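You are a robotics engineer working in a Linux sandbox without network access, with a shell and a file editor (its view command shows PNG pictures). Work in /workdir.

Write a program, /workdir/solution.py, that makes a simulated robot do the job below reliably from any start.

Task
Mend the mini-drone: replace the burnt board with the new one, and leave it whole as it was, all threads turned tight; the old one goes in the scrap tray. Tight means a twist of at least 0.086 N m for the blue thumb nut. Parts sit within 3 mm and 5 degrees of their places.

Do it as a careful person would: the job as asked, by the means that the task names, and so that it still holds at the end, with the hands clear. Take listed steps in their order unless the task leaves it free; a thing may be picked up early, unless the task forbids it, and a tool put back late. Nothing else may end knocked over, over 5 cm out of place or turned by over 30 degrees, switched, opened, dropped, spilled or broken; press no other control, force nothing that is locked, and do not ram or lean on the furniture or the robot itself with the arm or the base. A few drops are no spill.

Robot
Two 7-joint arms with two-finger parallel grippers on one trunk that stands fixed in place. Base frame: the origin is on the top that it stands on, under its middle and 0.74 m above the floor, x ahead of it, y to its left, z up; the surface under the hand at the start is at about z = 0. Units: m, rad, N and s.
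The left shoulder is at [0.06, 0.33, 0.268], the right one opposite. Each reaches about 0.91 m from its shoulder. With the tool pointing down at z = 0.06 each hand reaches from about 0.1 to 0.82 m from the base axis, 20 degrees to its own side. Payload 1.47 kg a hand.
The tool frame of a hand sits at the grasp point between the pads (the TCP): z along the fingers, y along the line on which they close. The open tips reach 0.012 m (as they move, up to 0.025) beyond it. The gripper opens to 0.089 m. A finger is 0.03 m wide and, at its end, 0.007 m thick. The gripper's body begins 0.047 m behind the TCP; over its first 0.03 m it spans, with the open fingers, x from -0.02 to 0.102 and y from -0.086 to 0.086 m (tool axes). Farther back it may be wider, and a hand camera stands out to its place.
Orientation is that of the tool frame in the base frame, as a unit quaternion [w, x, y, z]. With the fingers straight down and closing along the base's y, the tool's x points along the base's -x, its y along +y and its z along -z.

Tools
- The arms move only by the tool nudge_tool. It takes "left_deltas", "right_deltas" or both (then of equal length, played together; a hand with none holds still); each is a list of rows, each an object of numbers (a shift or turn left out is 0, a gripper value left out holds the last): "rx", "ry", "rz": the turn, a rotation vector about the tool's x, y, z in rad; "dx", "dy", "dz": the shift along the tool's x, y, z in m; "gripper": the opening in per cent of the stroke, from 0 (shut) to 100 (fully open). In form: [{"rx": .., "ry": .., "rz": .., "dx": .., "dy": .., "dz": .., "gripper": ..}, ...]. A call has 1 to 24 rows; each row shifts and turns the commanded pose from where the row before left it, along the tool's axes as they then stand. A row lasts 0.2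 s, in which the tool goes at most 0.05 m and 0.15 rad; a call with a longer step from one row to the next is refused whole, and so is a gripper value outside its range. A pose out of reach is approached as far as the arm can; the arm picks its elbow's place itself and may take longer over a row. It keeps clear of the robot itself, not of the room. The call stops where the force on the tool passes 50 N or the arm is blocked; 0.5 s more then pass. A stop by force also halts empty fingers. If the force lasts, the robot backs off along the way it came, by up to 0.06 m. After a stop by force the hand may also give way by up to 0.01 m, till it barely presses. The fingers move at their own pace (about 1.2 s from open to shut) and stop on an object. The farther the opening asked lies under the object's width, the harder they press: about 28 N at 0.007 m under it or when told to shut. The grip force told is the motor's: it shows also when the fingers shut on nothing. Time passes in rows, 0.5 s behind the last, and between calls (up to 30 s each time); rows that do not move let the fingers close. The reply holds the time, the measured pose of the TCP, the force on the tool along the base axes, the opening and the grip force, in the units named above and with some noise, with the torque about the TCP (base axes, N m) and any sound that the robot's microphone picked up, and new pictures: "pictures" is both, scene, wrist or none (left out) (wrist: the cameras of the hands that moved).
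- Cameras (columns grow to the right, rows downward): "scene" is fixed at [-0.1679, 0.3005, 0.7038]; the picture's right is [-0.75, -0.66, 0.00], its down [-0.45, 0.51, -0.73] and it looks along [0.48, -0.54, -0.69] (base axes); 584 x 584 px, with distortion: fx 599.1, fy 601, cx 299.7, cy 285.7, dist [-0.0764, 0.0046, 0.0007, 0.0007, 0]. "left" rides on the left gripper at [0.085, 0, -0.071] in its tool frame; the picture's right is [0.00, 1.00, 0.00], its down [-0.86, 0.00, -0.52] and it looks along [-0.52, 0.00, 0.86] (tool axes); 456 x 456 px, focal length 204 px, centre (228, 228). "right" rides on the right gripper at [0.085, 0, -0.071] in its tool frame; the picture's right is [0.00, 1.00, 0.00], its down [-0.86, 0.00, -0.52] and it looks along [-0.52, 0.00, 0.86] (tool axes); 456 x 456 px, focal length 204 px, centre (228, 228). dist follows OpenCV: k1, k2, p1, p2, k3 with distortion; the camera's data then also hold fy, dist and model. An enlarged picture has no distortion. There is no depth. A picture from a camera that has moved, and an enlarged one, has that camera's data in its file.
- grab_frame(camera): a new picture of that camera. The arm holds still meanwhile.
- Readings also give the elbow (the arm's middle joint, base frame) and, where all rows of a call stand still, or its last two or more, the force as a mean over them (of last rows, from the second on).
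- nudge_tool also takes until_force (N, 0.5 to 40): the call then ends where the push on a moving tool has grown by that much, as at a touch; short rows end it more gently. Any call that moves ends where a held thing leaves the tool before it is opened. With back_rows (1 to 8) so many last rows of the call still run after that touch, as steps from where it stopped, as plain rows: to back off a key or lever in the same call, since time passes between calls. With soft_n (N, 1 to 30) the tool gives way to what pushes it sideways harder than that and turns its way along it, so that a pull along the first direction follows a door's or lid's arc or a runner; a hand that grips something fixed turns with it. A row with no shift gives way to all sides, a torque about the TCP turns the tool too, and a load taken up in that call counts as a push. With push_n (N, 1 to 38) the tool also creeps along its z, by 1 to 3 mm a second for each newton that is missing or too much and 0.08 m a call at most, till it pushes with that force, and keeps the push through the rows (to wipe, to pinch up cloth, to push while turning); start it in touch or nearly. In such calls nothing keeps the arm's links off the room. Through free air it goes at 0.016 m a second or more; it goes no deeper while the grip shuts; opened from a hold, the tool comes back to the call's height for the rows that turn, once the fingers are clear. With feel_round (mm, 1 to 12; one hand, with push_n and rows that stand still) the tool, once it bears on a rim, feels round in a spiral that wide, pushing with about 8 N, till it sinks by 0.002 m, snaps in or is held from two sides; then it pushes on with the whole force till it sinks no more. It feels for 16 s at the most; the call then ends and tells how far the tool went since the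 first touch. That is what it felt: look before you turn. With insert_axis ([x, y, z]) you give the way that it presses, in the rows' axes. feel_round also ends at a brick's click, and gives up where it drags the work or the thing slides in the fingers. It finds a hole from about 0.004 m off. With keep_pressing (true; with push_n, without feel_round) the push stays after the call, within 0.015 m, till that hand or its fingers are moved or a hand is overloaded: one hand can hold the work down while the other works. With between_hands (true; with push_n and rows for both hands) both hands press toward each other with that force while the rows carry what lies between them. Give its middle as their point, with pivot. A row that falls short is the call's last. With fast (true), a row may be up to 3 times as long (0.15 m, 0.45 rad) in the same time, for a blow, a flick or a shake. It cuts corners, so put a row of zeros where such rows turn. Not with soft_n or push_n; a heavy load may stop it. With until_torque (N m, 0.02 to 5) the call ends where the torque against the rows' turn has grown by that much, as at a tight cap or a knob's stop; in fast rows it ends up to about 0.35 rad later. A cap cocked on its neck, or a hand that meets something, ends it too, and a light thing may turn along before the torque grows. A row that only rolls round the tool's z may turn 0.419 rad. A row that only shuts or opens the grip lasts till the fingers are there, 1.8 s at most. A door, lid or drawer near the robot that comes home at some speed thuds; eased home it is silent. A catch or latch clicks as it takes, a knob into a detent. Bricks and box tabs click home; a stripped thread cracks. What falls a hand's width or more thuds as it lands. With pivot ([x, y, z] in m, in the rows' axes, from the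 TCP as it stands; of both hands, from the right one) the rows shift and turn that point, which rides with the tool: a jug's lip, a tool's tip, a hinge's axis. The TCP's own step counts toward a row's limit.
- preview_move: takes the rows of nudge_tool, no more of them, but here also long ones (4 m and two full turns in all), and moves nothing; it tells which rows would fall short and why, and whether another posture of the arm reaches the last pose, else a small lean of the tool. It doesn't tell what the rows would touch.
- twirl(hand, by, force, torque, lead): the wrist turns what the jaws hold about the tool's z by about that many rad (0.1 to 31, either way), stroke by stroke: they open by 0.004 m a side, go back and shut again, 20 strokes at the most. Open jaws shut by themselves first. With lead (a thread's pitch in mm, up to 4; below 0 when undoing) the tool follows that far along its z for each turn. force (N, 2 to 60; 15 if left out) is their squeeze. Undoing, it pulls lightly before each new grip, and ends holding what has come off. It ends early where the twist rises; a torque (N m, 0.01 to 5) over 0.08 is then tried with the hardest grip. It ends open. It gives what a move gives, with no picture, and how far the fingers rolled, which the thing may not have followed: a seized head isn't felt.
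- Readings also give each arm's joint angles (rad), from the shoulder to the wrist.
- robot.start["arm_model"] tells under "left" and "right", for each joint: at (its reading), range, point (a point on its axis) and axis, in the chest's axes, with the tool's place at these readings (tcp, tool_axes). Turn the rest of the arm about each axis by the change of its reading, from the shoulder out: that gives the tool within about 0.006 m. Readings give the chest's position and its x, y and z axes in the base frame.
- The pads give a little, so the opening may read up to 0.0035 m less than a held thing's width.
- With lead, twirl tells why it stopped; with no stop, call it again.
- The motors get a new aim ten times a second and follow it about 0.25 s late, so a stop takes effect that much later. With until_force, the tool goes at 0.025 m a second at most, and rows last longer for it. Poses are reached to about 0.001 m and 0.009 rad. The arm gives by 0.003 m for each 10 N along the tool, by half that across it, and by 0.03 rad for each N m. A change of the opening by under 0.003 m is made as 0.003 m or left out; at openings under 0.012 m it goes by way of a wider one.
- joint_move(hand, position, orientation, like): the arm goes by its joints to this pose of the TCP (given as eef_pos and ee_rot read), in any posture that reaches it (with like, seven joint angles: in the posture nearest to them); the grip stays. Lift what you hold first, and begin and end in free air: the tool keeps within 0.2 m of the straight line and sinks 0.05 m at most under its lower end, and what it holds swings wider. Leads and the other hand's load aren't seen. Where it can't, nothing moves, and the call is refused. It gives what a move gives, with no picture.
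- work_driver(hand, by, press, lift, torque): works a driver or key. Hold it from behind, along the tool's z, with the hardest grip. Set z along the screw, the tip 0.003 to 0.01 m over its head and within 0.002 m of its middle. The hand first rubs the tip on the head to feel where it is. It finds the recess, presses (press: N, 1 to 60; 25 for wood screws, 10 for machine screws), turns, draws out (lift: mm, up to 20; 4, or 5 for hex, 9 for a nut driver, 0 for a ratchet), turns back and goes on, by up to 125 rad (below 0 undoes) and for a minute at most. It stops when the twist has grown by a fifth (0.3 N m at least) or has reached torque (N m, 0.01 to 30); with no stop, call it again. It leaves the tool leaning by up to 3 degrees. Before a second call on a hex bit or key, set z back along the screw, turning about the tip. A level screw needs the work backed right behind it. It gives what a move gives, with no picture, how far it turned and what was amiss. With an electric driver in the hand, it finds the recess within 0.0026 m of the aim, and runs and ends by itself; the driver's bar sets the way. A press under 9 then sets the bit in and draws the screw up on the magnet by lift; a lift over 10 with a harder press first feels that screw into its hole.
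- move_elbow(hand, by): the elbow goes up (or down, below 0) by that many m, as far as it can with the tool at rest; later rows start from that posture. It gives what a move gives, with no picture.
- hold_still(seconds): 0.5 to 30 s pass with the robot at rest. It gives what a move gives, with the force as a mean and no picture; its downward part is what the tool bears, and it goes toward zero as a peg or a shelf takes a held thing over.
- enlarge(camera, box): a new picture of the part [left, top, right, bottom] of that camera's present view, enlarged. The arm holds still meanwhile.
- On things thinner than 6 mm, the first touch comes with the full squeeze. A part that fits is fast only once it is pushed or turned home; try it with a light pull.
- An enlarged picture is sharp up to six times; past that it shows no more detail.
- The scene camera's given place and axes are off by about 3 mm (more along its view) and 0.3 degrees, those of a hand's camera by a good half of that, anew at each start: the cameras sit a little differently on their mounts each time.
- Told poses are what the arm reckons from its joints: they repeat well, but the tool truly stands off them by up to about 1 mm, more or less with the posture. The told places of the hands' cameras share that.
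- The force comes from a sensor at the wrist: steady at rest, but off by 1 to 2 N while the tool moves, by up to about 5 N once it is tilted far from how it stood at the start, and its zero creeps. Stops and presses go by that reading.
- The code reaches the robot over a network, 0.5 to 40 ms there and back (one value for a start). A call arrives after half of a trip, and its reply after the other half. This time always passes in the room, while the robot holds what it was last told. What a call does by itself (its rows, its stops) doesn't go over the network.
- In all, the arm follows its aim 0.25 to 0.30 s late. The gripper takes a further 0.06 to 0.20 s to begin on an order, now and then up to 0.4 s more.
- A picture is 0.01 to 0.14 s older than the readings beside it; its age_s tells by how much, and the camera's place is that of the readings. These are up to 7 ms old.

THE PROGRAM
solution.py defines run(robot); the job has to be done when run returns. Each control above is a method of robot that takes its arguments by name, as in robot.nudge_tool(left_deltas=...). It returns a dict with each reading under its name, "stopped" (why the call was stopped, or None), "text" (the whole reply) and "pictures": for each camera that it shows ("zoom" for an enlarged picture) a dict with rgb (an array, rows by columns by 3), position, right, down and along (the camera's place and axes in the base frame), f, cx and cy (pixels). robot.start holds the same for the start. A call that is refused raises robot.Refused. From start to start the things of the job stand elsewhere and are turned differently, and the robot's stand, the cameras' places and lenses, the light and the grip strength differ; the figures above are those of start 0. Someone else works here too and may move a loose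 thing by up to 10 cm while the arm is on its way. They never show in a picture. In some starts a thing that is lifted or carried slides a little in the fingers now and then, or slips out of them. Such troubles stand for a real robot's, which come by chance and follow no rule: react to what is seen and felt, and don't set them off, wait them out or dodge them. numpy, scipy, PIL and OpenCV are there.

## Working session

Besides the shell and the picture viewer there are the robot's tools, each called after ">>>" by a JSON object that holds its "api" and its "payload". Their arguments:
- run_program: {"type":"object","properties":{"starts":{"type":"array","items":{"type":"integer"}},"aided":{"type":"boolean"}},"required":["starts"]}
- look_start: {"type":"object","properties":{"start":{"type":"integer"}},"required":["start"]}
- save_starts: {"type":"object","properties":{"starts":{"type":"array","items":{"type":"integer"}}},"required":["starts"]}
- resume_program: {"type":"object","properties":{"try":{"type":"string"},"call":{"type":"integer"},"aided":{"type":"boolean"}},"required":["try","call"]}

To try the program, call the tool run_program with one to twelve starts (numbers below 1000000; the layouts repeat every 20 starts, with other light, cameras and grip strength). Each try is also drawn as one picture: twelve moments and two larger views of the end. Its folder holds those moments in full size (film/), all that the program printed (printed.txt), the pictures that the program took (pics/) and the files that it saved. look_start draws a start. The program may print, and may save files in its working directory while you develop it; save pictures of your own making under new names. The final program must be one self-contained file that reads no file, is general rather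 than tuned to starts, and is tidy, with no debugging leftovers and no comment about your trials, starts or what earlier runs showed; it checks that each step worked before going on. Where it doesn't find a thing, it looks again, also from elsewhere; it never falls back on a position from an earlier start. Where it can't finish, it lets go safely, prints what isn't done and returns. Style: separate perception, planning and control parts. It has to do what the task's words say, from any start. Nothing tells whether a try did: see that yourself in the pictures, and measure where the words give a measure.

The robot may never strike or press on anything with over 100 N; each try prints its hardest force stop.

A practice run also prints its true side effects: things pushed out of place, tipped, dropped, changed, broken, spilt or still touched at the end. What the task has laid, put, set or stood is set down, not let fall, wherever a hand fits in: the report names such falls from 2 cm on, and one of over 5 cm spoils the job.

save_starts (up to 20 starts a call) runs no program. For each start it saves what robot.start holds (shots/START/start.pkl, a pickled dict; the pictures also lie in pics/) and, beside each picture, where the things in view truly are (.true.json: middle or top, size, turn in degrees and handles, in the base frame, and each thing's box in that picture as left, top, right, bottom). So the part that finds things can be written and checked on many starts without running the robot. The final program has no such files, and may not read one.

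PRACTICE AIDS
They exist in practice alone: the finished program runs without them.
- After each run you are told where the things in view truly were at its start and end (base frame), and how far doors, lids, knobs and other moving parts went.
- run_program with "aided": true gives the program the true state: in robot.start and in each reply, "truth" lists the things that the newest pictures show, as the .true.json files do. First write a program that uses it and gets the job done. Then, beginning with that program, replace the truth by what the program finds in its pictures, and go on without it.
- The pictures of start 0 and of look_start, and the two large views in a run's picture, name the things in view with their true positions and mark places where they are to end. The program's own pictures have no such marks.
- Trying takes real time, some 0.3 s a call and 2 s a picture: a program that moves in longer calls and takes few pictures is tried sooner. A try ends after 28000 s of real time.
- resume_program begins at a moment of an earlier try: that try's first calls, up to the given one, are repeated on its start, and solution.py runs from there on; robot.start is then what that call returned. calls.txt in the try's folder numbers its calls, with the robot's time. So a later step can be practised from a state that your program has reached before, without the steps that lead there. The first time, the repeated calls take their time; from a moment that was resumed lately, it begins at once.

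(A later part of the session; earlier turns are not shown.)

```bash
cd /workdir && cat src/40_plan.py src/50_control.py
```

```text
# ======================================================================================
# Planning
# ======================================================================================

MAST = np.array([0.0, 0.0])
LEFT_SHOULDER = np.array([0.06, 0.33])
RIGHT_SHOULDER = np.array([0.06, -0.33])
CRUISE = 0.135            # height of the TCP at which hand and load pass over the work
REACH = 0.69              # from the shoulder, with the fingers pointing down
STROKE = 0.089
FINGER_HALF_WIDTH, FINGER_THICKNESS = 0.015, 0.007
STEADYING_GAP, STEADYING_LEAN = 0.04, 0.65      # of the right hand while it holds the drone down
HAND_UNDERSIDE = np.vstack([box(np.linspace(-0.02, 0.035, 3), np.linspace(-0.086, 0.086, 7), [-0.047]),
                            box(np.linspace(0.055, 0.102, 3), np.linspace(-0.03, 0.03, 3), [-0.047])])


def tip_reach(opening):
    """How far the fingertips reach beyond the TCP."""
    return np.interp(opening, [0, 0.016, 0.034, 0.045, 0.06, 0.089], [0.0243, 0.0251, 0.0246, 0.0235, 0.0209, 0.0123])


def easy_yaw(place):
    """The yaw of the tool at which the wrist's last joint stands in the middle of its range."""
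    return np.pi + np.arctan2(place[1] - LEFT_SHOULDER[1], place[0] - LEFT_SHOULDER[0])


def wrist_angle(frame):
    return wrap(tool_yaw(frame) - easy_yaw(frame[:3, 3]))


def rows_along(poses, stride=0.03, swing=0.145):
    """The rows that take the tool through the poses without winding the wrist past its ends."""
    rows = []
    for start, end in zip(poses, poses[1:]):
        yaws = [easy_yaw(frame[:3, 3]) + wrist_angle(frame) for frame in (start, end)]
        leans = [turn([0, 0, -yaw]) @ frame[:3, :3] for yaw, frame in zip(yaws, (start, end))]
        lean, way = turn_vector(leans[0].T @ leans[1]), end[:3, 3] - start[:3, 3]
        count = int(max(np.linalg.norm(way) / stride, (abs(yaws[1] - yaws[0]) + np.linalg.norm(lean)) / swing)) + 1
        steps = [pose(start[:3, 3] + s * way, turn([0, 0, np.interp(s, [0, 1], yaws)]) @ leans[0] @ turn(s * lean))
                 for s in np.linspace(0, 1, count + 1)]
        for step in (inverse(a) @ b for a, b in zip(steps, steps[1:])):
            rows.append(dict(zip(("dx", "dy", "dz", "rx", "ry", "rz"), map(float, (*step[:3, 3], *turn_vector(step))))))
    return rows


def route(start, goal):
    """Poses from start to goal: up, across where the hand is free to turn, and down."""
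    def way_out(frame):
        above = raised(frame, max(0.0, CRUISE - frame[2, 3]))
        clear = above.copy()
        for column in (MAST, RIGHT_SHOULDER):
            clear[:2, 3] = column + (clear[:2, 3] - column) * max(1.0, 0.19 / flat_gap(clear[:2, 3], column))
        return [frame, above, clear]

    turning = np.linalg.norm(turn_vector(inverse(start) @ goal))
    if flat_gap(start[:2, 3], goal[:2, 3]) < 0.07 and turning < 0.35:
        top = max(start[2, 3], goal[2, 3])
        poses = [start, raised(start, top - start[2, 3]), raised(goal, top - goal[2, 3]), goal]
    else:
        poses = way_out(start) + way_out(goal)[::-1]
    return [start] + [a for a, b in zip(poses[1:], poses) if not np.allclose(a, b, atol=1e-3) and a is not goal] + [goal]


class Layout:
    """What a survey shows of the table: the tray, the pad, bare cells, and how high the rest may stand."""

    def __init__(self, views, drone):
        self.bare = bare_table(views, drone)
        trays = agreed([blobs(TABLE, view, 0.012, "red", 0.006, 0.02) for view in views])
        pads = agreed([blobs(TABLE, view, PAD_HEIGHT, "pink", 0.004, 0.011) for view in views])
        self.tray = trays[0][1] if trays else None
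        self.pad = pads[0][1] if pads else None
        self.heights = np.zeros(TABLE.x.shape)
        known = TABLE.under(drone, 0.115, 0.115)
        for corner in carry(drone, DUCTS):
            self.heights[TABLE.near(corner, 0.05)] = PLATE_Z
        for frame, half, height in ((self.pad, 0.045, PAD_HEIGHT), (self.tray, 0.053, 0.022)):
            if frame is not None:
                known |= TABLE.under(frame, half + 0.012, half + 0.012)
                self.heights[TABLE.under(frame, half, half)] = height
        if self.tray is not None:
            self.heights[TABLE.under(self.tray, 0.044, 0.044)] = TRAY_FLOOR
        bulky = cv2.morphologyEx((~self.bare & ~known).astype(np.uint8), cv2.MORPH_OPEN, TABLE.brush(0.065)) > 0
        self.depth = TABLE.depth_in(bulky)
        leaning = regions_with(bulky, (TABLE.x > TABLE.x.max() - 0.01) & (np.abs(TABLE.y - drone[1, 3]) < 0.1))
        slope = np.maximum(self.depth, np.cumsum(leaning, axis=1) * TABLE.grain)      # the leaflet rises from its foot
        self.heights[bulky] = np.minimum(0.06 + 1.3 * slope[bulky], 0.27)
        self.clearance, self.elbow_room = TABLE.depth_in(self.bare), TABLE.depth_in(~bulky)

    def settled(self, frame):
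        """The pose of a part that lies flat, set onto the table, the pad or the tray's floor if it is about that high."""
        grounds = np.r_[0.0, self.heights[TABLE.near(frame[:2, 3], 0.01) & (self.heights < 0.01)]]
        drop = min(frame[2, 3] - grounds, key=abs)
        return raised(frame, -drop) if tilt_of(frame) < 0.01 and abs(drop) < 0.004 else frame

    def crowding(self, frame):
        """How deep, in metres, the hand's body may dip into what stands around."""
        points = carry(frame, HAND_UNDERSIDE)
        return float(np.maximum(TABLE.read(self.heights, points) + 0.01 - points[:, 2], 0).mean())

    def spot_for(self, radius, near, taken):
        """The handiest bare place for a part of that radius, away from the (place, radius) pairs in taken."""
        room = np.minimum.reduce([self.clearance] + [np.hypot(TABLE.x - place[0], TABLE.y - place[1]) - size
                                                     for place, size in taken])
        worth = (np.minimum(room, radius + 0.02) + 0.3 * np.minimum(self.elbow_room, 0.08)
                 - 0.2 * np.hypot(TABLE.x - near[0], TABLE.y - near[1]))
        usable = (room > radius) & (TABLE.x > 0.1) & (TABLE.y > -0.4) & TABLE.near(LEFT_SHOULDER, REACH)
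        usable &= ~TABLE.near(MAST, 0.18) & ~TABLE.near(RIGHT_SHOULDER, 0.22) & ~TABLE.near(LEFT_SHOULDER, 0.3)
        if not usable.any():
            raise Setback("there is no free place on the table")
        row, column = np.unravel_index(np.argmax(np.where(usable, worth, -1)), worth.shape)
        return np.array([*TABLE.place((column, row)), 0.0])


def awkwardness(frame, layout):
    """A cost for a pose of the tool: crowding, nearness to the robot's columns, an arm or a wrist near its ends."""
    body = carry(frame, HAND_UNDERSIDE)[:, :2]
    columns = sum(max(0.0, 0.1 - np.linalg.norm(body - column, axis=1).min()) for column in (MAST, RIGHT_SHOULDER))
    wrist = abs(wrist_angle(frame))
    stretch = max(0.0, flat_gap(carry(frame, [0, 0, -0.25]), LEFT_SHOULDER) - REACH)
    return 150 * layout.crowding(frame) + 25 * columns + 30 * stretch + 0.05 * wrist + 20 * max(0.0, wrist - 2.7)


def by_cost(options):
    return [option for _, option in sorted(options, key=lambda item: item[0])]


def lookouts(point, yaw, layout):
    """Pairs of tool poses whose camera looks down on the point from two sides, best first."""
    options = []
    for swing, (cost, leads) in itertools.product(np.arange(-3, 5) * np.pi / 4,
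                                                  ((0, (0.06, 0)), (0.6, (0, -0.055)), (1.2, (-0.05, -0.1)))):
        pair = [tool_pose(point + lead * heading(yaw + swing) + [0, 0, 0.11], yaw + swing) for lead in leads]
        options.append((cost + 0.15 * abs(swing) + max(awkwardness(frame, layout) for frame in pair), pair))
    return by_cost(options)


def set_down_poses(spot, grip, yaw, layout):
    """Tool poses that stand the held part on the spot, best first."""
    options = []
    for swing in np.arange(-5, 7) * np.pi / 6:
        tool = level(spot, 0) @ inverse(grip)
        tool = level(spot, yaw + swing - tool_yaw(tool)) @ inverse(grip)
        options.append((0.1 * abs(swing) + awkwardness(tool, layout), tool))
    return by_cost(options)


def tray_poses(tray, grip, layout):
    """Tool poses that lay the held board on the tray's floor, the fingers clear of its rim."""
    options = []
    for quarter, along, across, pitch in itertools.product(range(4), (0, 0.02, -0.02), (0, 0.01, -0.01), (0, 0.25, -0.25)):
        square = level([*tray[:2, 3], TRAY_FLOOR], yaw_of(tray) + quarter * np.pi / 2)
        tool = square @ pose([along, across, 0.017 * abs(pitch)], turn([0, pitch, 0])) @ inverse(grip)
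        options.append((10 * abs(along) + 30 * abs(across) + 3 * abs(pitch) + awkwardness(tool, layout), tool))
    return by_cost(options)


def steadying_poses(drone, layout):
    """Poses of the right tool with both fingertips on a duct's rim, leaning away from the nuts, best first."""
    studs = carry(drone, [[STUD_X, 0, 0], [-STUD_X, 0, 0]])
    chord = np.sqrt(DUCT_RADIUS ** 2 - (STEADYING_GAP / 2 + FINGER_THICKNESS / 2) ** 2)
    options = []
    for duct, toward in itertools.product(carry(drone, DUCTS), np.radians(np.arange(-130, 41, 10))):
        axes = turn([0, 0, toward + np.pi]) @ turn([0, -STEADYING_LEAN, 0]) @ FINGERS_DOWN
        touch = np.array([*duct[:2], DUCT_HEIGHT]) + chord * heading(toward)
        tool = pose(touch - axes @ [FINGER_HALF_WIDTH, 0, tip_reach(STEADYING_GAP)], axes)
        wrist = carry(tool, [0, 0, -0.25])
        near_nuts = 0.1 - ((touch - studs) @ heading(toward)).min()
        folded = max(0.0, 0.29 - flat_gap(wrist, RIGHT_SHOULDER)) + max(0.0, RIGHT_SHOULDER[1] - 0.05 - wrist[1])
        options.append((300 * layout.crowding(tool) + 30 * near_nuts + 20 * folded, tool))
    return by_cost(options)


def plain_grasp(part, frame, quarter=0):
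    """The tool square over the part, its fingertips a little above the part's underside."""
    return frame @ tool_pose([0, 0, part.tip_height + tip_reach(part.width)], quarter * np.pi / 2)


def mounted_grasps(part, layout):
    """Tool poses that take a part off the drone, best first."""
    tools = [plain_grasp(part, part.pose, quarter) for quarter in (part.quarters if part.model is NUT else (0, 2))]
    return by_cost([(awkwardness(tool, layout), tool) for tool in tools])


def screwing_grasps(nut):
    """Tool poses around a nut with the wrist wound back, which also turns the camera away from the right hand."""
    place = nut.pose[:3, 3]
    return [plain_grasp(nut, level(place, easy_yaw(place) + wrist)) for wrist in np.radians([150, 120, 90, 60, -150])]


def bite(part, tool, frame):
    """How much of the part's two sides the fingers would hold."""
    half, top = part.model.size[1] / 2, part.model.size[2]
    rim = carry(inverse(tool) @ frame, box(np.linspace(-half, half, 9), np.linspace(-half, half, 9), [top]))
    sides = [rim[(sign * rim[:, 1] > 0.6 * half) & (np.abs(rim[:, 0]) < FINGER_HALF_WIDTH)] for sign in (1, -1)]
    return min(np.clip(tip_reach(part.width) - side[:, 2], 0, top).mean() if len(side) else 0.0 for side in sides)


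def grasps(part, layout):
    """Tool poses that take a loose part, best first. The fingers keep off the table and the pad."""
    frame, tip = part.pose, tip_reach(part.width)
    upright = level(frame[:3, 3], yaw_of(frame))
    tilt = turn_vector(frame[:3, :3] @ upright[:3, :3].T)
    sides = np.outer([1, -1], [part.width / 2, part.opening / 2 + FINGER_THICKNESS]).ravel()
    tips = box(np.linspace(-FINGER_HALF_WIDTH, FINGER_HALF_WIDTH, 5), sides, [tip])
    options = []
    for quarter, follow, pitch in itertools.product(part.quarters, (1, 0.5, 0) if tilt_of(frame) else (1,),
                                                    (0, 0.3, -0.3, 0.5, -0.5)):
        axes = turn(follow * tilt) @ plain_grasp(part, upright, quarter)[:3, :3] @ turn([0, pitch, 0])
        tool = pose(carry(frame, [0, 0, part.tip_height]) - tip * axes[:, 2], axes)
        points = carry(tool, tips)
        ground = TABLE.read(layout.heights, points) * (TABLE.read(layout.depth, points) == 0)
        tool = tool @ pose([0, 0, -max(0.0, (ground + 0.0015 - points[:, 2]).max()) / -axes[2, 2]])
        cost = 0.8 * (part.model is BOARD and quarter % 2) + 2 * abs(pitch) + 0.3 * (1 - follow)
        options.append((cost + 600 * max(0.0, 0.0055 - bite(part, tool, frame)) + awkwardness(tool, layout), tool))
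    return by_cost(options)


def held_as(part, tool):
    """The part's pose in the tool frame once the jaws have centred and squared it."""
    grip = inverse(tool) @ part.pose
    axis = grip[:3, np.argmax(np.abs(grip[1, :2]))]
    if part.model is NUT:
        axis = np.cross(grip[:3, 2], np.cross([0, 1, 0], grip[:3, 2]))
        side = axis / np.linalg.norm(axis)
        grip[:3, :2] = np.c_[np.cross(side, grip[:3, 2]), side]
        axis = side
    middle = carry(grip, [0, 0, part.model.size[2] / 2]) * [1, 0, 1]
    axes = turn(np.cross(axis, [0, np.sign(axis[1]), 0])) @ grip[:3, :3]
    return pose(middle - axes[:, 2] * part.model.size[2] / 2, axes)


# ======================================================================================
# Control
# ======================================================================================

GIVE = 0.0003             # metres that the arm yields along the tool for each newton
ROLL_ROW = 0.41           # the longest row that only rolls
SETTLE = [{}] * 4         # rows in which the arm comes to rest


def quaternion(frame):
    x, y, z, w = map(float, Rotation.from_matrix(frame[:3, :3]).as_quat())
    return [w, x, y, z]


def jaws(opening):
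    return {"gripper": float(np.clip(100 * opening / STROKE, 0, 100))}


def rolls(angle, most=ROLL_ROW):
    count = int(abs(angle) / most) + 1
    return [{"rz": float(angle / count)}] * count


def after(frame, rows):
    """The pose that the rows lead to."""
    for row in rows:
        frame = frame @ pose([row.get(key, 0) for key in ("dx", "dy", "dz")], turn([row.get(key, 0) for key in ("rx", "ry", "rz")]))
    return frame


class Helper:
    """The right arm. It keeps out of the way, except while it holds the drone down."""

    RESTS = ((pose([0.298, -0.33, 0.87], turn([0, 1.8, 0]) @ turn([0, 0, np.pi])), [0, -0.7, 0, 1.3, 0, 1.2, 0]),
             (tool_pose([0.36, -0.36, 0.58], -0.5), [0, -0.2, 0, 1.2, 0, 2.2, -2.7]))
    AT_WORK = [0.1, -0.3, 0, 2.5, 0.5, 1.3, 0.7]
    HOVER = 0.12

    def __init__(self, robot):
        self.robot = robot
        self.tool = None                    # its pose on the drone, while it is at work there
        self.height = 0.0
        self.stowed = False

    def swing(self, frame, joints):
        """Move by the joints; tells whether the arm could."""
        try:
            self.robot.joint_move(hand="right", position=frame[:3, 3].tolist(), orientation=quaternion(frame), like=joints)
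        except self.robot.Refused:
            return False
        return True

    def sink(self, by, stride, first=(), **options):
        """Go straight down, or up; gives why the move was stopped, if it was."""
        count = int(abs(by) / stride) + 1
        row = dict(zip(("dx", "dy", "dz"), (-self.tool[2, :3] * by / count).tolist()))
        reply = self.robot.nudge_tool(right_deltas=[*first, *[row] * count], **options)
        self.height = reply["right_eef_pos"][2] - self.tool[2, 3]
        return reply["stopped"]

    def hold_down(self, poses):
        """Press on the drone, at the first of the poses that the arm can take."""
        self.stowed = False
        self.tool = next((tool for tool in poses if self.swing(raised(tool, self.HOVER), self.AT_WORK)), None)
        if self.tool is None:
            raise Setback("the right hand can't reach the drone")
        self.sink(self.HOVER - 0.025, 0.02, first=[jaws(STEADYING_GAP)], until_force=8)
        if not self.sink(self.height + 0.006, 0.0015, until_force=3) or abs(self.height) > 0.005:
            raise Setback("the right hand didn't meet the drone's rim")
        reply = self.robot.nudge_tool(right_deltas=[{}] * 6, push_n=10, keep_pressing=True,
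                                      insert_axis=(-self.tool[2, :3]).tolist())
        if reply["right_eef_pos"][2] < self.tool[2, 3] - 0.006:
            raise Setback("the right hand slid off the drone's rim")

    def stow(self):
        """Lift the hand off, and point the arm upward, clear of the left arm's ways."""
        if self.tool is not None:
            self.sink(self.height - self.HOVER, 0.02)
            self.tool = None
        self.stowed = self.stowed or any(self.swing(frame, joints) for frame, joints in self.RESTS)
        if not self.stowed:
            raise Trouble("the right arm can't be moved out of the way")


class Hand:
    """The left arm, its gripper and its camera.

    The joints move in coarse steps, so the measured pose scatters round the commanded one,
    from which all rows start. Both are kept: pose and aim.
    """

    WRIST_END = 2.85

    def __init__(self, robot):
        self.robot = robot
        self.mount = np.zeros(6)
        self.load = None                    # the part that it holds,
        self.grip = None                    # that part's pose in the tool frame,
        self.grip_seen = None               # and that pose as the camera last saw it
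        self.rest()
        self.aim = self.pose
        self.lens = View(robot.grab_frame(camera="left")["pictures"]["left"])
        self.lens_place = inverse(self.pose) @ self.lens.told

    def note(self, reply):
        w, x, y, z = reply["left_ee_rot"]
        self.pose = pose(reply["left_eef_pos"], Rotation.from_quat([x, y, z, w]).as_matrix())
        self.width = reply["left_grip_width"]
        self.wrist = reply["left_joint angles"][6]      # falls as the tool rolls forward, the way that tightens
        self.force = np.array(reply.get("left_mean force", reply["left_ft_force"]), float)
        return reply

    def play(self, rows, **options):
        """Run the rows; gives why they were stopped, if they were."""
        for first in range(0, len(rows), 24):
            reply = self.note(self.robot.nudge_tool(left_deltas=rows[first:first + 24], **options))
            stopped = reply["stopped"]
            self.aim = self.pose if stopped or "out of reach" in reply["text"] else after(self.aim, rows[first:first + 24])
            if self.load and (self.width < self.load.width - 0.005 or "left the tool" in (stopped or "")):
                part, self.load = self.load, None
                part.state, part.pose = ASTRAY, level([*self.pose[:2, 3], 0], 0)
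                raise Setback(f"the {part.name} slipped out of the fingers")
            if stopped:
                return stopped
        return None

    def rest(self):
        self.note(self.robot.hold_still(seconds=0.5))

    def rows_in_reach(self, rows):
        """How many of the rows the arm can follow."""
        short = re.search(r"fall short: rows? (\d+)", self.robot.preview_move(left_deltas=rows)["text"])
        return int(short.group(1)) - 1 if short else len(rows)

    def can_reach(self, *poses):
        rows = rows_along(route(self.aim, poses[0]) + list(poses[1:]), stride=0.2, swing=0.7)
        return len(rows) <= 24 and self.rows_in_reach(rows) == len(rows)

    def go(self, goal, within=0.004):
        """Move through free air."""
        poses = route(self.aim, goal)
        for _ in range(2):
            stopped = self.play(rows_along(poses, stride=0.025 if self.load else 0.035) + SETTLE)
            miss = inverse(self.aim) @ self.pose
            gap = np.linalg.norm(miss[:3, 3]) + 0.05 * np.linalg.norm(turn_vector(miss))
            trust = 0.25 if gap < 0.002 else 1.0
            self.aim = self.aim @ pose(trust * miss[:3, 3], turn(trust * turn_vector(miss)))
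            short = np.linalg.norm(self.aim[:3, 3] - goal[:3, 3])
            if stopped or short > 0.04:
                break
            if short < (0.001 if within < 0.01 else within):
                return
            poses = [self.aim, goal]
        if stopped or short > within:
            raise Setback(f"the arm didn't get through: {stopped or 'out of reach'}")

    def shift(self, by, stride=0.02):
        self.play(rows_along([self.aim, shifted(self.aim, by)], stride) + [{}])

    def feel(self, by, force=3.0, stride=0.0015):
        """Move slowly by that much, or till something is touched; tells which."""
        start, along = self.aim, np.divide(by, np.linalg.norm(by))
        if not self.play(rows_along([start, shifted(start, by)], stride), until_force=force):
            return False
        self.aim = shifted(start, along * ((self.pose - start)[:3, 3] @ along))
        return True

    def open(self, opening):
        self.load = None
        if abs(self.width - opening) > 0.002:
            self.play([jaws(opening)])

    def shut_on(self, part):
        """Close the fingers; tells whether they hold something of the part's width."""
        self.play([jaws(0)])
        return -0.004 < self.width - part.width < 0.0025

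    def take(self, part, grip):
        part.state, self.load, self.grip, self.grip_seen = HELD, part, grip, None

    def pull(self):
        """Lift what is gripped a little and set it back; gives the upward force on the tool while it was up."""
        self.play([{"dz": -0.002}] * 2 + SETTLE)
        self.rest()
        force = self.force[2]
        self.play([{"dz": 0.002}] * 2)
        return force

    def twirl(self, torque):
        self.note(self.robot.twirl(hand="left", by=1.5, force=60, torque=torque, lead=PITCH / MM))
        self.aim = self.pose

    def meets(self, torque):
        """Roll forward slowly; tells whether what is gripped resists with that twist."""
        return "torque" in (self.play(rolls(0.7, 0.03), until_torque=torque) or "")

    def roll_room(self):
        """How far the tool can roll about its z from here, backward and forward."""
        return [sign * min(0.24 * max(0, self.rows_in_reach([{"rz": sign * 0.24}] * 24) - 1), self.WRIST_END + sign * self.wrist)
                for sign in (-1, 1)]

    def hidden(self):
        """Boxes around the fingers and the load, which the camera can't see through."""
        inner, tip = self.width / 2, tip_reach(self.width)
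        boxes = [box((-0.016, 0.016), (side * inner, side * (inner + spread)), heights)
                 for side in (1, -1) for spread, heights in ((0.012, (-0.02, tip)), (0.045, (-0.05, -0.01)))]
        boxes.append(box((-0.02, 0.035), (-0.09, 0.09), (-0.07, -0.045)))
        if self.load:
            x, y, z = self.load.model.size + 0.002
            boxes.append(carry(self.grip, box((-x / 2, x / 2), (-y / 2, y / 2), (0, z))))
        return [carry(self.pose, corners) for corners in boxes]

    def view_of(self, picture, masked=True):
        view = View(picture, self.mount)
        self.pose = view.told @ inverse(self.lens_place)
        view.hide(self.hidden() if masked else ())
        return view

    def look_around(self):
        return self.view_of(self.robot.grab_frame(camera="left")["pictures"]["left"])

    def look_at(self, point, field, masked=True):
        """An enlarged picture that shows about field metres around the point."""
        local = carry(inverse(self.pose @ self.lens_place), point)
        side = self.lens.rgb.shape[0]
        size = int(np.clip(self.lens.focal[0] * field / local[2], side / 6, side))
        left, top = np.clip(self.lens.centre + self.lens.focal * local[:2] / local[2] - size / 2, 0, side - size).astype(int).tolist()
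        picture = self.robot.enlarge(camera="left", box=[left, top, left + size, top + size])["pictures"]["zoom"]
        return self.view_of(picture, masked)
```

```bash
cd /workdir && cat src/60_bench.py
```

```text
# ======================================================================================
# Tracking
# ======================================================================================

HALF_TURN = level([0, 0, 0], np.pi)
SURVEYS = ((([0.30, -0.05, 0.33], 0.5 * np.pi), ([0.33, -0.08, 0.33], np.pi)),
           (([0.20, 0.05, 0.24], 0.75 * np.pi), ([0.40, 0.05, 0.30], 0.5 * np.pi), ([0.34, -0.25, 0.28], 1.25 * np.pi)))


class Bench:
    """Keeps track of the things on the table, by looking at them with the hand camera."""

    def __init__(self, hand):
        self.hand = hand
        self.drone, self.layout = None, None
        self.nuts = [Part(f"{name} nut", NUT, 0.0024, 0.010, 0.008, seat=(x, 0, 0.02))
                     for name, x in (("first", STUD_X), ("second", -STUD_X))]
        self.canopy = Part("canopy", CANOPY, 0.006, 0.013, STUD_HEIGHT)
        self.old_board = Part("burnt board", BOARD, 0.0018, 0.012, burnt=True)
        self.new_board = Part("new board", BOARD, 0.0018, 0.012, 0.014, burnt=False, state=ASIDE)
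        self.plate = Part("drone", BARE_PLATE)
        self.parts = [self.canopy, self.old_board, self.new_board, self.plate, *self.nuts]

    def loose_parts(self):
        return [part for part in self.parts if part.state in (ASIDE, SCRAPPED) and part.pose is not None]

    def survey(self, stations=SURVEYS[0]):
        """Wide pictures from above: they renew the layout and the drone's rough place."""
        views = []
        self.hand.open(STROKE)
        for place, yaw in stations:
            self.hand.go(tool_pose(place, yaw))
            views.append(self.hand.look_around())
        where = ~TABLE.near(MAST, 0.12) & ~TABLE.near(RIGHT_SHOULDER, 0.13)
        if self.drone is not None:
            where &= TABLE.near(self.drone[:2, 3], 0.15)
        found = agreed([sightings(TABLE, view, DRONE, 0.0, where) for view in views])
        if not found:
            raise Setback("the drone isn't in view")
        place, yaw = found[0][1][:3, 3], yaw_of(found[0][1])
        before = np.pi if self.drone is None else yaw_of(self.drone)
        self.put_drone(level(place, before + wrap(4 * (yaw - before)) / 4))      # the ducts look alike each quarter turn
        if stations is SURVEYS[0] or self.layout is None:
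            self.layout = Layout(views, self.drone)
        return views

    def put_drone(self, frame):
        """Note the drone's place. Its frame keeps pointing the way it did."""
        yaw = yaw_of(frame)
        if np.cos(yaw - (np.pi if self.drone is None else yaw_of(self.drone))) < 0:
            yaw += np.pi
        self.drone = level([*frame[:2, 3], PLATE_Z], yaw)
        for part in self.parts:
            if part.mounted:
                part.pose = raised(self.drone @ part.seat, part.rise)

    def guesses(self, part):
        """Places to look for a part: where it was last seen, then, with the hand free, what surveys show."""
        if part.pose is not None:
            yield part.pose
        for stations in () if self.hand.load else SURVEYS:
            views = self.survey(stations)
            if part.mounted:
                yield part.pose
            else:
                yield from self.candidates(views, part)

    def candidates(self, views, part):
        where = (self.layout.depth < 0.02) & ~TABLE.near(MAST, 0.05)
        for other in self.loose_parts() + [nut for nut in self.nuts if nut.mounted]:
            if other.model is part.model and other is not part:
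                where &= ~TABLE.near(other.pose[:2, 3], 0.015)
        found = agreed([sightings(TABLE, view, part.model, 0.002, where) for view in views])
        return by_cost([(-score * (0.4 if flat_gap(frame[:2, 3], self.drone[:2, 3]) < 0.1 else 1), frame)
                        for score, frame in found])[:3]

    def look_down(self, point, field, yaw=None):
        """Close pictures from above: from two places, or with a load in the hand from one."""
        pairs = lookouts(point, tool_yaw(self.hand.pose) if yaw is None else yaw, self.layout)
        for pair in pairs[:12]:
            stops = pair[:1] if self.hand.load else pair
            if self.hand.can_reach(*stops):
                views = []
                for stop in stops:
                    self.hand.go(stop, within=0.03)
                    views.append(self.hand.look_at(point, field))
                return views
        return []

    def find(self, part, yaw=None):
        """Measure a part's pose, searching for it if it has gone. Gives the pictures."""
        for guess in self.guesses(part):
            field = 0.13 if part.mounted else part.model.size[0] + 0.05
            views = self.look_down(carry(guess, [0, 0, part.model.size[2] / 2]), field, yaw)
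            frame = recognise(views, part, guess, LYING if part.mounted or part.model is NUT else FREE) if views else None
            if frame is not None:
                part.pose = frame if part.mounted else self.layout.settled(frame)
                return views
        raise Setback(f"the {part.name} isn't in view")

    def find_drone(self, yaw=None):
        """Measure the drone's pose by the uppermost part on its plate. Gives the pictures."""
        top = next(part for part in self.parts if part.mounted)
        views = self.find(top, yaw)
        frame = top.pose
        if self.hand.mount.any():
            frame = fit(views, top.model, level([*frame[:2, 3], PLATE_Z], yaw_of(frame)), AT_HEIGHT)[0]
        if top.model is BOARD:
            plate, share = fit(views, PLATE, frame, AT_HEIGHT)
            frame = plate if share > 0.5 else frame
        if top is not self.canopy and top is not self.new_board:
            top.seat = self.new_board.seat = np.eye(4) if np.cos(yaw_of(frame) - yaw_of(self.drone)) > 0 else HALF_TURN
        self.put_drone(frame)
        return views

    def find_tray(self):
        """Measure the tray's pose. Gives it, and the pictures."""
        rough = self.layout.tray
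        views = self.look_down(rough[:3, 3] + [0, 0, 0.02], 0.16) if rough is not None else []
        if views:
            tray, share = fit(views, TRAY, level([*rough[:2, 3], 0], yaw_of(rough)), AT_HEIGHT, reach=8 * MM)
            if share > 0.35:
                return tray, views
        raise Setback("the scrap tray isn't in view")

    def in_tray(self, part):
        """Whether the part is seen to lie inside the tray."""
        tray, views = self.find_tray()
        frame = recognise(views, part, part.pose, FREE)
        return frame is not None and np.abs(inverse(tray) @ frame)[:2, 3].max() < 0.04

    def calibrate(self):
        """Correct the hand camera's mount from pictures of the canopy all round."""
        hand, canopy = self.hand, self.canopy
        views = self.find_drone()
        middle = carry(canopy.pose, [0, 0, 0.02])
        for swing in (0.5, 0, -0.5):
            stop = tool_pose(middle + [0, 0, 0.075], easy_yaw(middle) + swing * np.pi)
            hand.go(stop)
            views.append(hand.look_at(middle, 0.11))
        frames = [recognise([view], canopy, canopy.pose, LYING) for view in views]
        if any(frame is None for frame in frames):
            raise Setback("the canopy isn't in every picture")
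        place, mount = mount_from(views, frames)
        views[0].correct(mount)
        frame, _ = fit(views, CANOPY, level([*place, PLATE_Z], yaw_of(frames[0])), AT_HEIGHT, with_mount=True)
        if min(support([view], CANOPY, frame) for view in views) < 0.6:
            raise Setback("the pictures of the canopy don't agree")
        hand.mount = views[0].mount
        self.put_drone(frame)

    def confirm(self, part):
        """One more picture of a part, from just above it; gives how it has to be moved to fit that picture."""
        view = self.hand.look_at(carry(part.pose, [0, 0, 0.006]), part.model.size[0] + 0.03)
        frame, share = fit([view], part.model, part.pose, AT_HEIGHT * [1, 1, 1, 1, 1, 1e-3 if part.model is NUT else 1])
        if share < 0.5:
            raise Setback(f"the {part.name} isn't where it was")
        change, part.pose = frame @ inverse(part.pose), frame
        return change

    def check_grip(self):
        """See whether the load has slid in the fingers since the last look; gives by how much."""
        hand, model = self.hand, self.hand.load.model
        grip = hand.grip if hand.grip_seen is None else hand.grip_seen
        view = hand.look_at(carry(hand.pose @ grip, [0, 0, 0.006]), model.size[0] + 0.03, masked=False)
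        guess = hand.pose @ grip
        frame, share = fit([view], model, guess, IN_JAWS, reach=4 * MM, axes=hand.pose[:3, :3])
        if share < 0.45:
            return np.inf
        corners = box(*[(-0.5, 0.5)] * 2, [0.5]) * model.size * (0.1 if model is NUT else 1)
        slid = np.abs(view.project(carry(frame, corners)) - view.project(carry(guess, corners))).mean(0).max()
        slid *= view.grain_at(frame[:3, 3]) * (hand.grip_seen is not None)
        if slid > 0.25 * MM:
            hand.grip = inverse(hand.pose) @ frame @ inverse(hand.grip_seen) @ hand.grip
        if slid > 0.25 * MM or hand.grip_seen is None:
            hand.grip_seen = inverse(hand.pose) @ frame
        return slid

    def seat_error(self, part):
        """How a part that was put on stands against its place: sideways, in height and in angle."""
        seat = self.drone @ part.seat
        views = self.look_down(carry(seat, [0, 0, part.model.size[2] / 2]), 0.11 if part is self.canopy else 0.09)
        frame = recognise(views, part, part.pose, LYING if part.model is NUT else FREE) if views else None
        if frame is None:
            return np.inf, np.inf, np.inf
        part.pose = frame
        if part is not self.canopy:
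            base, share = fit(views, CANOPY if part.model is NUT else PLATE, self.drone, LYING)
            seat = base @ part.seat if share > 0.4 else seat
        error = inverse(seat) @ frame
        return np.hypot(*error[:2, 3]), error[2, 3], 0.0 if part.model is NUT else np.linalg.norm(turn_vector(error))
```

```bash
cd /workdir && cat src/70_job.py
```

```text
# ======================================================================================
# The job
# ======================================================================================

TIGHT = 0.11              # N m; the twist that a nut has to bear, with a margin over what is asked
SEATED = 0.0014           # a part that stops no higher than this above its seat is in
ATTEMPTS = 8              # at each step


class Repair:
    """The steps of the job."""

    def __init__(self, robot):
        self.helper = Helper(robot)
        self.hand = Hand(robot)
        self.bench = Bench(self.hand)
        self.inspected = False

    def steps_left(self):
        """The steps that are still to do, in their order, as (name, action, parts)."""
        bench, steps = self.bench, []
        if not self.hand.mount.any():
            steps.append(("look over the table", self.look_over, ()))
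        if bench.old_board.state != SCRAPPED:
            steps += [(f"take off the {part.name}", self.take_off, (part,))
                      for part in (*bench.nuts, bench.canopy) if part.state != ASIDE]
            steps.append(("scrap the burnt board", self.scrap, (bench.old_board,)))
        steps += [(f"put on the {part.name}", self.put_on, (part,)) for part in (bench.new_board, bench.canopy, *bench.nuts)
                  if not (part.mounted and bench.new_board.mounted)]
        steps += [(f"tighten the {nut.name}", self.tighten, (nut,)) for nut in bench.nuts if not nut.tight]
        return steps + [("inspect the drone", self.inspect, ())] * (not self.inspected)

    def look_over(self):
        self.helper.stow()
        self.bench.survey()
        self.bench.calibrate()

    # ---- taking and laying down

    def first_in_reach(self, poses):
        return next((tool for tool in poses[:80] if self.hand.can_reach(tool @ pose([0, 0, -0.055]), tool)), None)

    def close_in(self, part, poses):
        """Bring the open fingers around a part, at the first of the poses that the arm can take."""
        hand = self.hand
        tool = self.first_in_reach(poses)
        if tool is None:
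            raise Setback(f"the {part.name} is out of reach")
        hand.open(part.opening)
        hand.go(tool @ pose([0, 0, -0.055]))
        tool = self.bench.confirm(part) @ tool
        hand.go(tool @ pose([0, 0, -0.004 - part.model.size[2] + part.tip_height]))
        if hand.feel(tool[:3, 3] - hand.aim[:3, 3]):
            if hand.pose[2, 3] - tool[2, 3] > 0.003:
                raise Setback(f"the fingers met something by the {part.name}")
            hand.shift([0, 0, 0.001])

    def pick(self, part):
        hand, bench = self.hand, self.bench
        if part.mounted:
            bench.find_drone()
            self.close_in(part, mounted_grasps(part, bench.layout))
        else:
            bench.find(part)
            self.close_in(part, grasps(part, bench.layout))
        if part.model is NUT and part.mounted:
            self.unscrew(part)
        grip = held_as(part, hand.pose)
        if not hand.shut_on(part):
            raise Setback(f"the fingers missed the {part.name}")
        lift = np.array([0, 0, part.entry + 0.005]) if part.mounted else -0.04 * hand.pose[:3, 2]
        hand.take(part, grip)
        bench.check_grip()
        hand.shift(lift, stride=0.008)

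    def lower(self, tool, above, force=3.0):
        """Lower the load onto its place from that height; gives how far above the place it stopped."""
        hand = self.hand
        hand.go(raised(tool, above))
        hand.feel([0, 0, -above - 0.005], force)
        return hand.pose[2, 3] - tool[2, 3]

    def let_go(self, state):
        hand, part = self.hand, self.hand.load
        part.pose, part.state = hand.pose @ hand.grip, state
        hand.open(part.opening)
        hand.shift(-0.04 * hand.pose[:3, 2])

    def lay_aside(self, part):
        hand, bench = self.hand, self.bench
        radius = max(np.linalg.norm(part.model.size[:2]) / 2,
                     np.hypot(FINGER_HALF_WIDTH, part.opening / 2 + FINGER_THICKNESS)) + 0.003
        taken = [(other.pose[:2, 3], np.linalg.norm(other.model.size[:2]) / 2 + 0.01) for other in bench.loose_parts()]
        taken.append((bench.drone[:2, 3], 0.125))
        for _ in range(6):
            spot = bench.layout.spot_for(radius, bench.drone[:2, 3], taken)
            taken.append((spot, 0.01))
            tool = self.first_in_reach(set_down_poses(spot, hand.grip, tool_yaw(hand.pose), bench.layout))
            if tool is None:
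                continue
            hand.go(raised(tool, 0.045))
            bench.check_grip()
            tool = level(spot, yaw_of(tool @ hand.grip)) @ inverse(hand.grip)
            if not hand.feel([0, 0, -0.03], force=6, stride=0.005) and self.lower(tool, 0.012) < 0.005:
                self.let_go(ASIDE)
                part.pose = level([*part.pose[:2, 3], 0], yaw_of(part.pose))
                return
            hand.shift([0, 0, 0.04])
        raise Setback(f"there is no room for the {part.name}")

    def take_off(self, part):
        if not self.hand.load:
            self.pick(part)
        self.lay_aside(part)

    def scrap(self, part):
        hand, bench = self.hand, self.bench
        if not hand.load:
            self.pick(part)
        tray, _ = bench.find_tray()
        bench.check_grip()
        tool = self.first_in_reach(tray_poses(tray, hand.grip, bench.layout))
        if tool is None:
            raise Setback("the scrap tray is out of reach")
        if self.lower(tool, 0.025) > 0.008:
            raise Setback("the burnt board met the tray's rim")
        self.let_go(ASTRAY)
        if not bench.in_tray(part):
            raise Setback("the burnt board isn't seen in the tray")
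        part.state = SCRAPPED

    # ---- putting together

    def put_on(self, part):
        hand, bench = self.hand, self.bench
        if not hand.load:
            self.pick(part)
        if bench.check_grip() == np.inf or hand.grip[2, 2] > -0.99 or abs(hand.grip[1, 1]) < 0.99:
            self.lay_aside(part)
            self.pick(part)

        def seat():
            frame = bench.drone @ part.seat
            if part.model is NUT:
                frame = level(frame[:3, 3], easy_yaw(frame[:3, 3]) - tool_yaw(inverse(hand.grip)))
            return frame @ inverse(hand.grip)

        bench.find_drone(tool_yaw(seat()))
        part.rise = THREAD_LENGTH * (part.model is NUT)
        for across in np.array([[0, 0, 0], [1, 0, 0], [-1, 0, 0], [0, 1, 0], [0, -1, 0]]) * 0.9 * MM:
            hand.go(raised(seat(), part.entry + 0.008))
            if bench.check_grip() == np.inf:
                raise Setback(f"the {part.name} has shifted in the fingers")
            tool = raised(seat() @ pose(across), part.rise)
            height = self.lower(tool, part.entry - part.rise + 0.003)
            if height > SEATED:
                hand.feel([0, 0, -height - 0.004], force=6)
                height = hand.pose[2, 3] - tool[2, 3]
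            if -0.003 < height < SEATED:
                self.let_go(MOUNTED)
                return self.check_seat(part)
            if height < 0:
                break
        hand.shift([0, 0, part.entry + 0.012], stride=0.008)
        raise Setback(f"the {part.name} doesn't go onto its seat")

    def check_seat(self, part):
        aside, above, askew = self.bench.seat_error(part)
        if aside > 0.002 or above > part.rise + 0.002 or askew > np.radians(4):
            part.state = ASTRAY
            raise Setback(f"the {part.name} doesn't sit in its place")

    # ---- threads

    def stroke(self, nut, angle, bearing, pace=ROLL_ROW, **options):
        """Grip the nut, bear on it and turn it, following its thread; tells whether the turn was stopped."""
        hand = self.hand
        if not hand.shut_on(nut):
            raise Setback(f"the fingers missed the {nut.name}")
        wrist = hand.wrist
        stopped = hand.play([{"dz": bearing * GIVE}] + rolls(angle, pace), **options)
        nut.rise = float(np.clip(nut.rise + (hand.wrist - wrist) * THREAD_LEAD, 0, THREAD_LENGTH))
        nut.pose = level([*hand.pose[:2, 3], (self.bench.drone @ nut.seat)[2, 3] + nut.rise], 0)
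        hand.play([{"dz": float(hand.aim[2, 3] - plain_grasp(nut, nut.pose)[2, 3])}])
        return stopped is not None

    def unscrew(self, nut):
        """Turn the nut off its thread, till it can be lifted without the drone. Bearing on it keeps the drone still."""
        hand = self.hand
        back, forth = hand.roll_room()
        span = max(1.0, min(forth - back, 5.6))
        hand.play(rolls(forth))
        for _ in range(int(80 / span)):
            may_be_off = nut.rise == THREAD_LENGTH
            if may_be_off:
                hand.rest()
            unladen = hand.force[2]
            self.stroke(nut, -span, bearing=10)
            if may_be_off and hand.pull() > unladen - 1.0:
                return
            hand.play([jaws(nut.opening)] + rolls(span))
        raise Setback(f"the {nut.name} doesn't come off")

    def screw_down(self, nut):
        """Run the nut down its thread till it meets the canopy, and turn it tight there."""
        hand = self.hand
        back, forth = hand.roll_room()
        span = max(1.0, min(forth - back, 5.0))
        hand.play(rolls(back))
        start = hand.wrist
        for _ in range(int(70 / span)):
            near = nut.rise < 0.0012
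            if self.stroke(nut, span, bearing=5, pace=0.22 if near else ROLL_ROW, until_torque=0.09) and near:
                hand.play([jaws(nut.opening)] + rolls(hand.wrist - start))
                hand.twirl(TIGHT + 0.04)
                nut.tight = hand.shut_on(nut) and hand.meets(TIGHT)
            hand.play([jaws(nut.opening)] + rolls(hand.wrist - start))
            if nut.tight:
                nut.rise = 0.0
                return
        raise Setback(f"the {nut.name} doesn't get tight")

    def tighten(self, nut):
        bench = self.bench
        if self.helper.tool is None:
            views = bench.find_drone()
            if nut.rise == THREAD_LENGTH and recognise(views, nut, nut.pose, LYING) is None:
                nut.state = ASTRAY
                raise Setback(f"the {nut.name} isn't on its stud")
            self.stand_aside()
            self.helper.hold_down(steadying_poses(bench.drone, bench.layout)[:12])
        self.close_in(nut, screwing_grasps(nut))
        self.screw_down(nut)
        self.hand.shift([0, 0, 0.055])

    def stand_aside(self):
        """Make room for the right hand."""
        place = self.bench.drone[:3, 3] + [0, 0.17, 0.15]
        self.hand.go(tool_pose(place, easy_yaw(place) + wrist_angle(self.hand.pose)))

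    def release_drone(self):
        if self.helper.tool is not None:
            self.stand_aside()
            self.helper.stow()

    def inspect(self):
        """See that canopy and nuts sit in their places."""
        self.release_drone()
        self.bench.find_drone()
        for nut in self.bench.nuts:
            aside, above, _ = self.bench.seat_error(nut)
            if aside > 0.002 or above > 0.002:
                nut.tight = False
                raise Setback(f"the {nut.name} doesn't sit on the canopy")
        self.inspected = True

    # ---- after a setback, and at the end

    def back_off(self):
        hand = self.hand
        if not hand.load:
            hand.open(hand.width + 0.008)
        hand.shift([0, 0, max(0.0, CRUISE - hand.pose[2, 3])], stride=0.012)
        self.release_drone()

    def start_afresh(self):
        """Free the hand and look over the table again."""
        if self.hand.load:
            self.lay_aside(self.hand.load)
        self.bench.survey()

    def finish(self):
        """Set down what is still held, and leave the work."""
        hand = self.hand
        try:
            self.back_off()
            if hand.load:
                self.lay_aside(hand.load)
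        except (Trouble, hand.robot.Refused):
            if hand.load:
                hand.feel([0, 0, -hand.pose[2, 3]], stride=0.004)
                self.let_go(ASTRAY)
        hand.shift([0, 0, max(0.0, 0.2 - hand.pose[2, 3])])


def run(robot):
    repair = Repair(robot)
    setbacks = collections.Counter()
    while repair.steps_left():
        name, action, parts = repair.steps_left()[0]
        try:
            if setbacks[name]:
                repair.back_off()
            if setbacks[name] and setbacks[name] % 2 == 0:
                repair.start_afresh()
            action(*parts)
            print("done:", name)
        except (Trouble, robot.Refused) as trouble:
            print(f"{name}: {trouble}")
            setbacks[name] += 1
            if setbacks[name] >= ATTEMPTS:
                print("not done:", ", ".join(step[0] for step in repair.steps_left()))
                break
    repair.finish()
```

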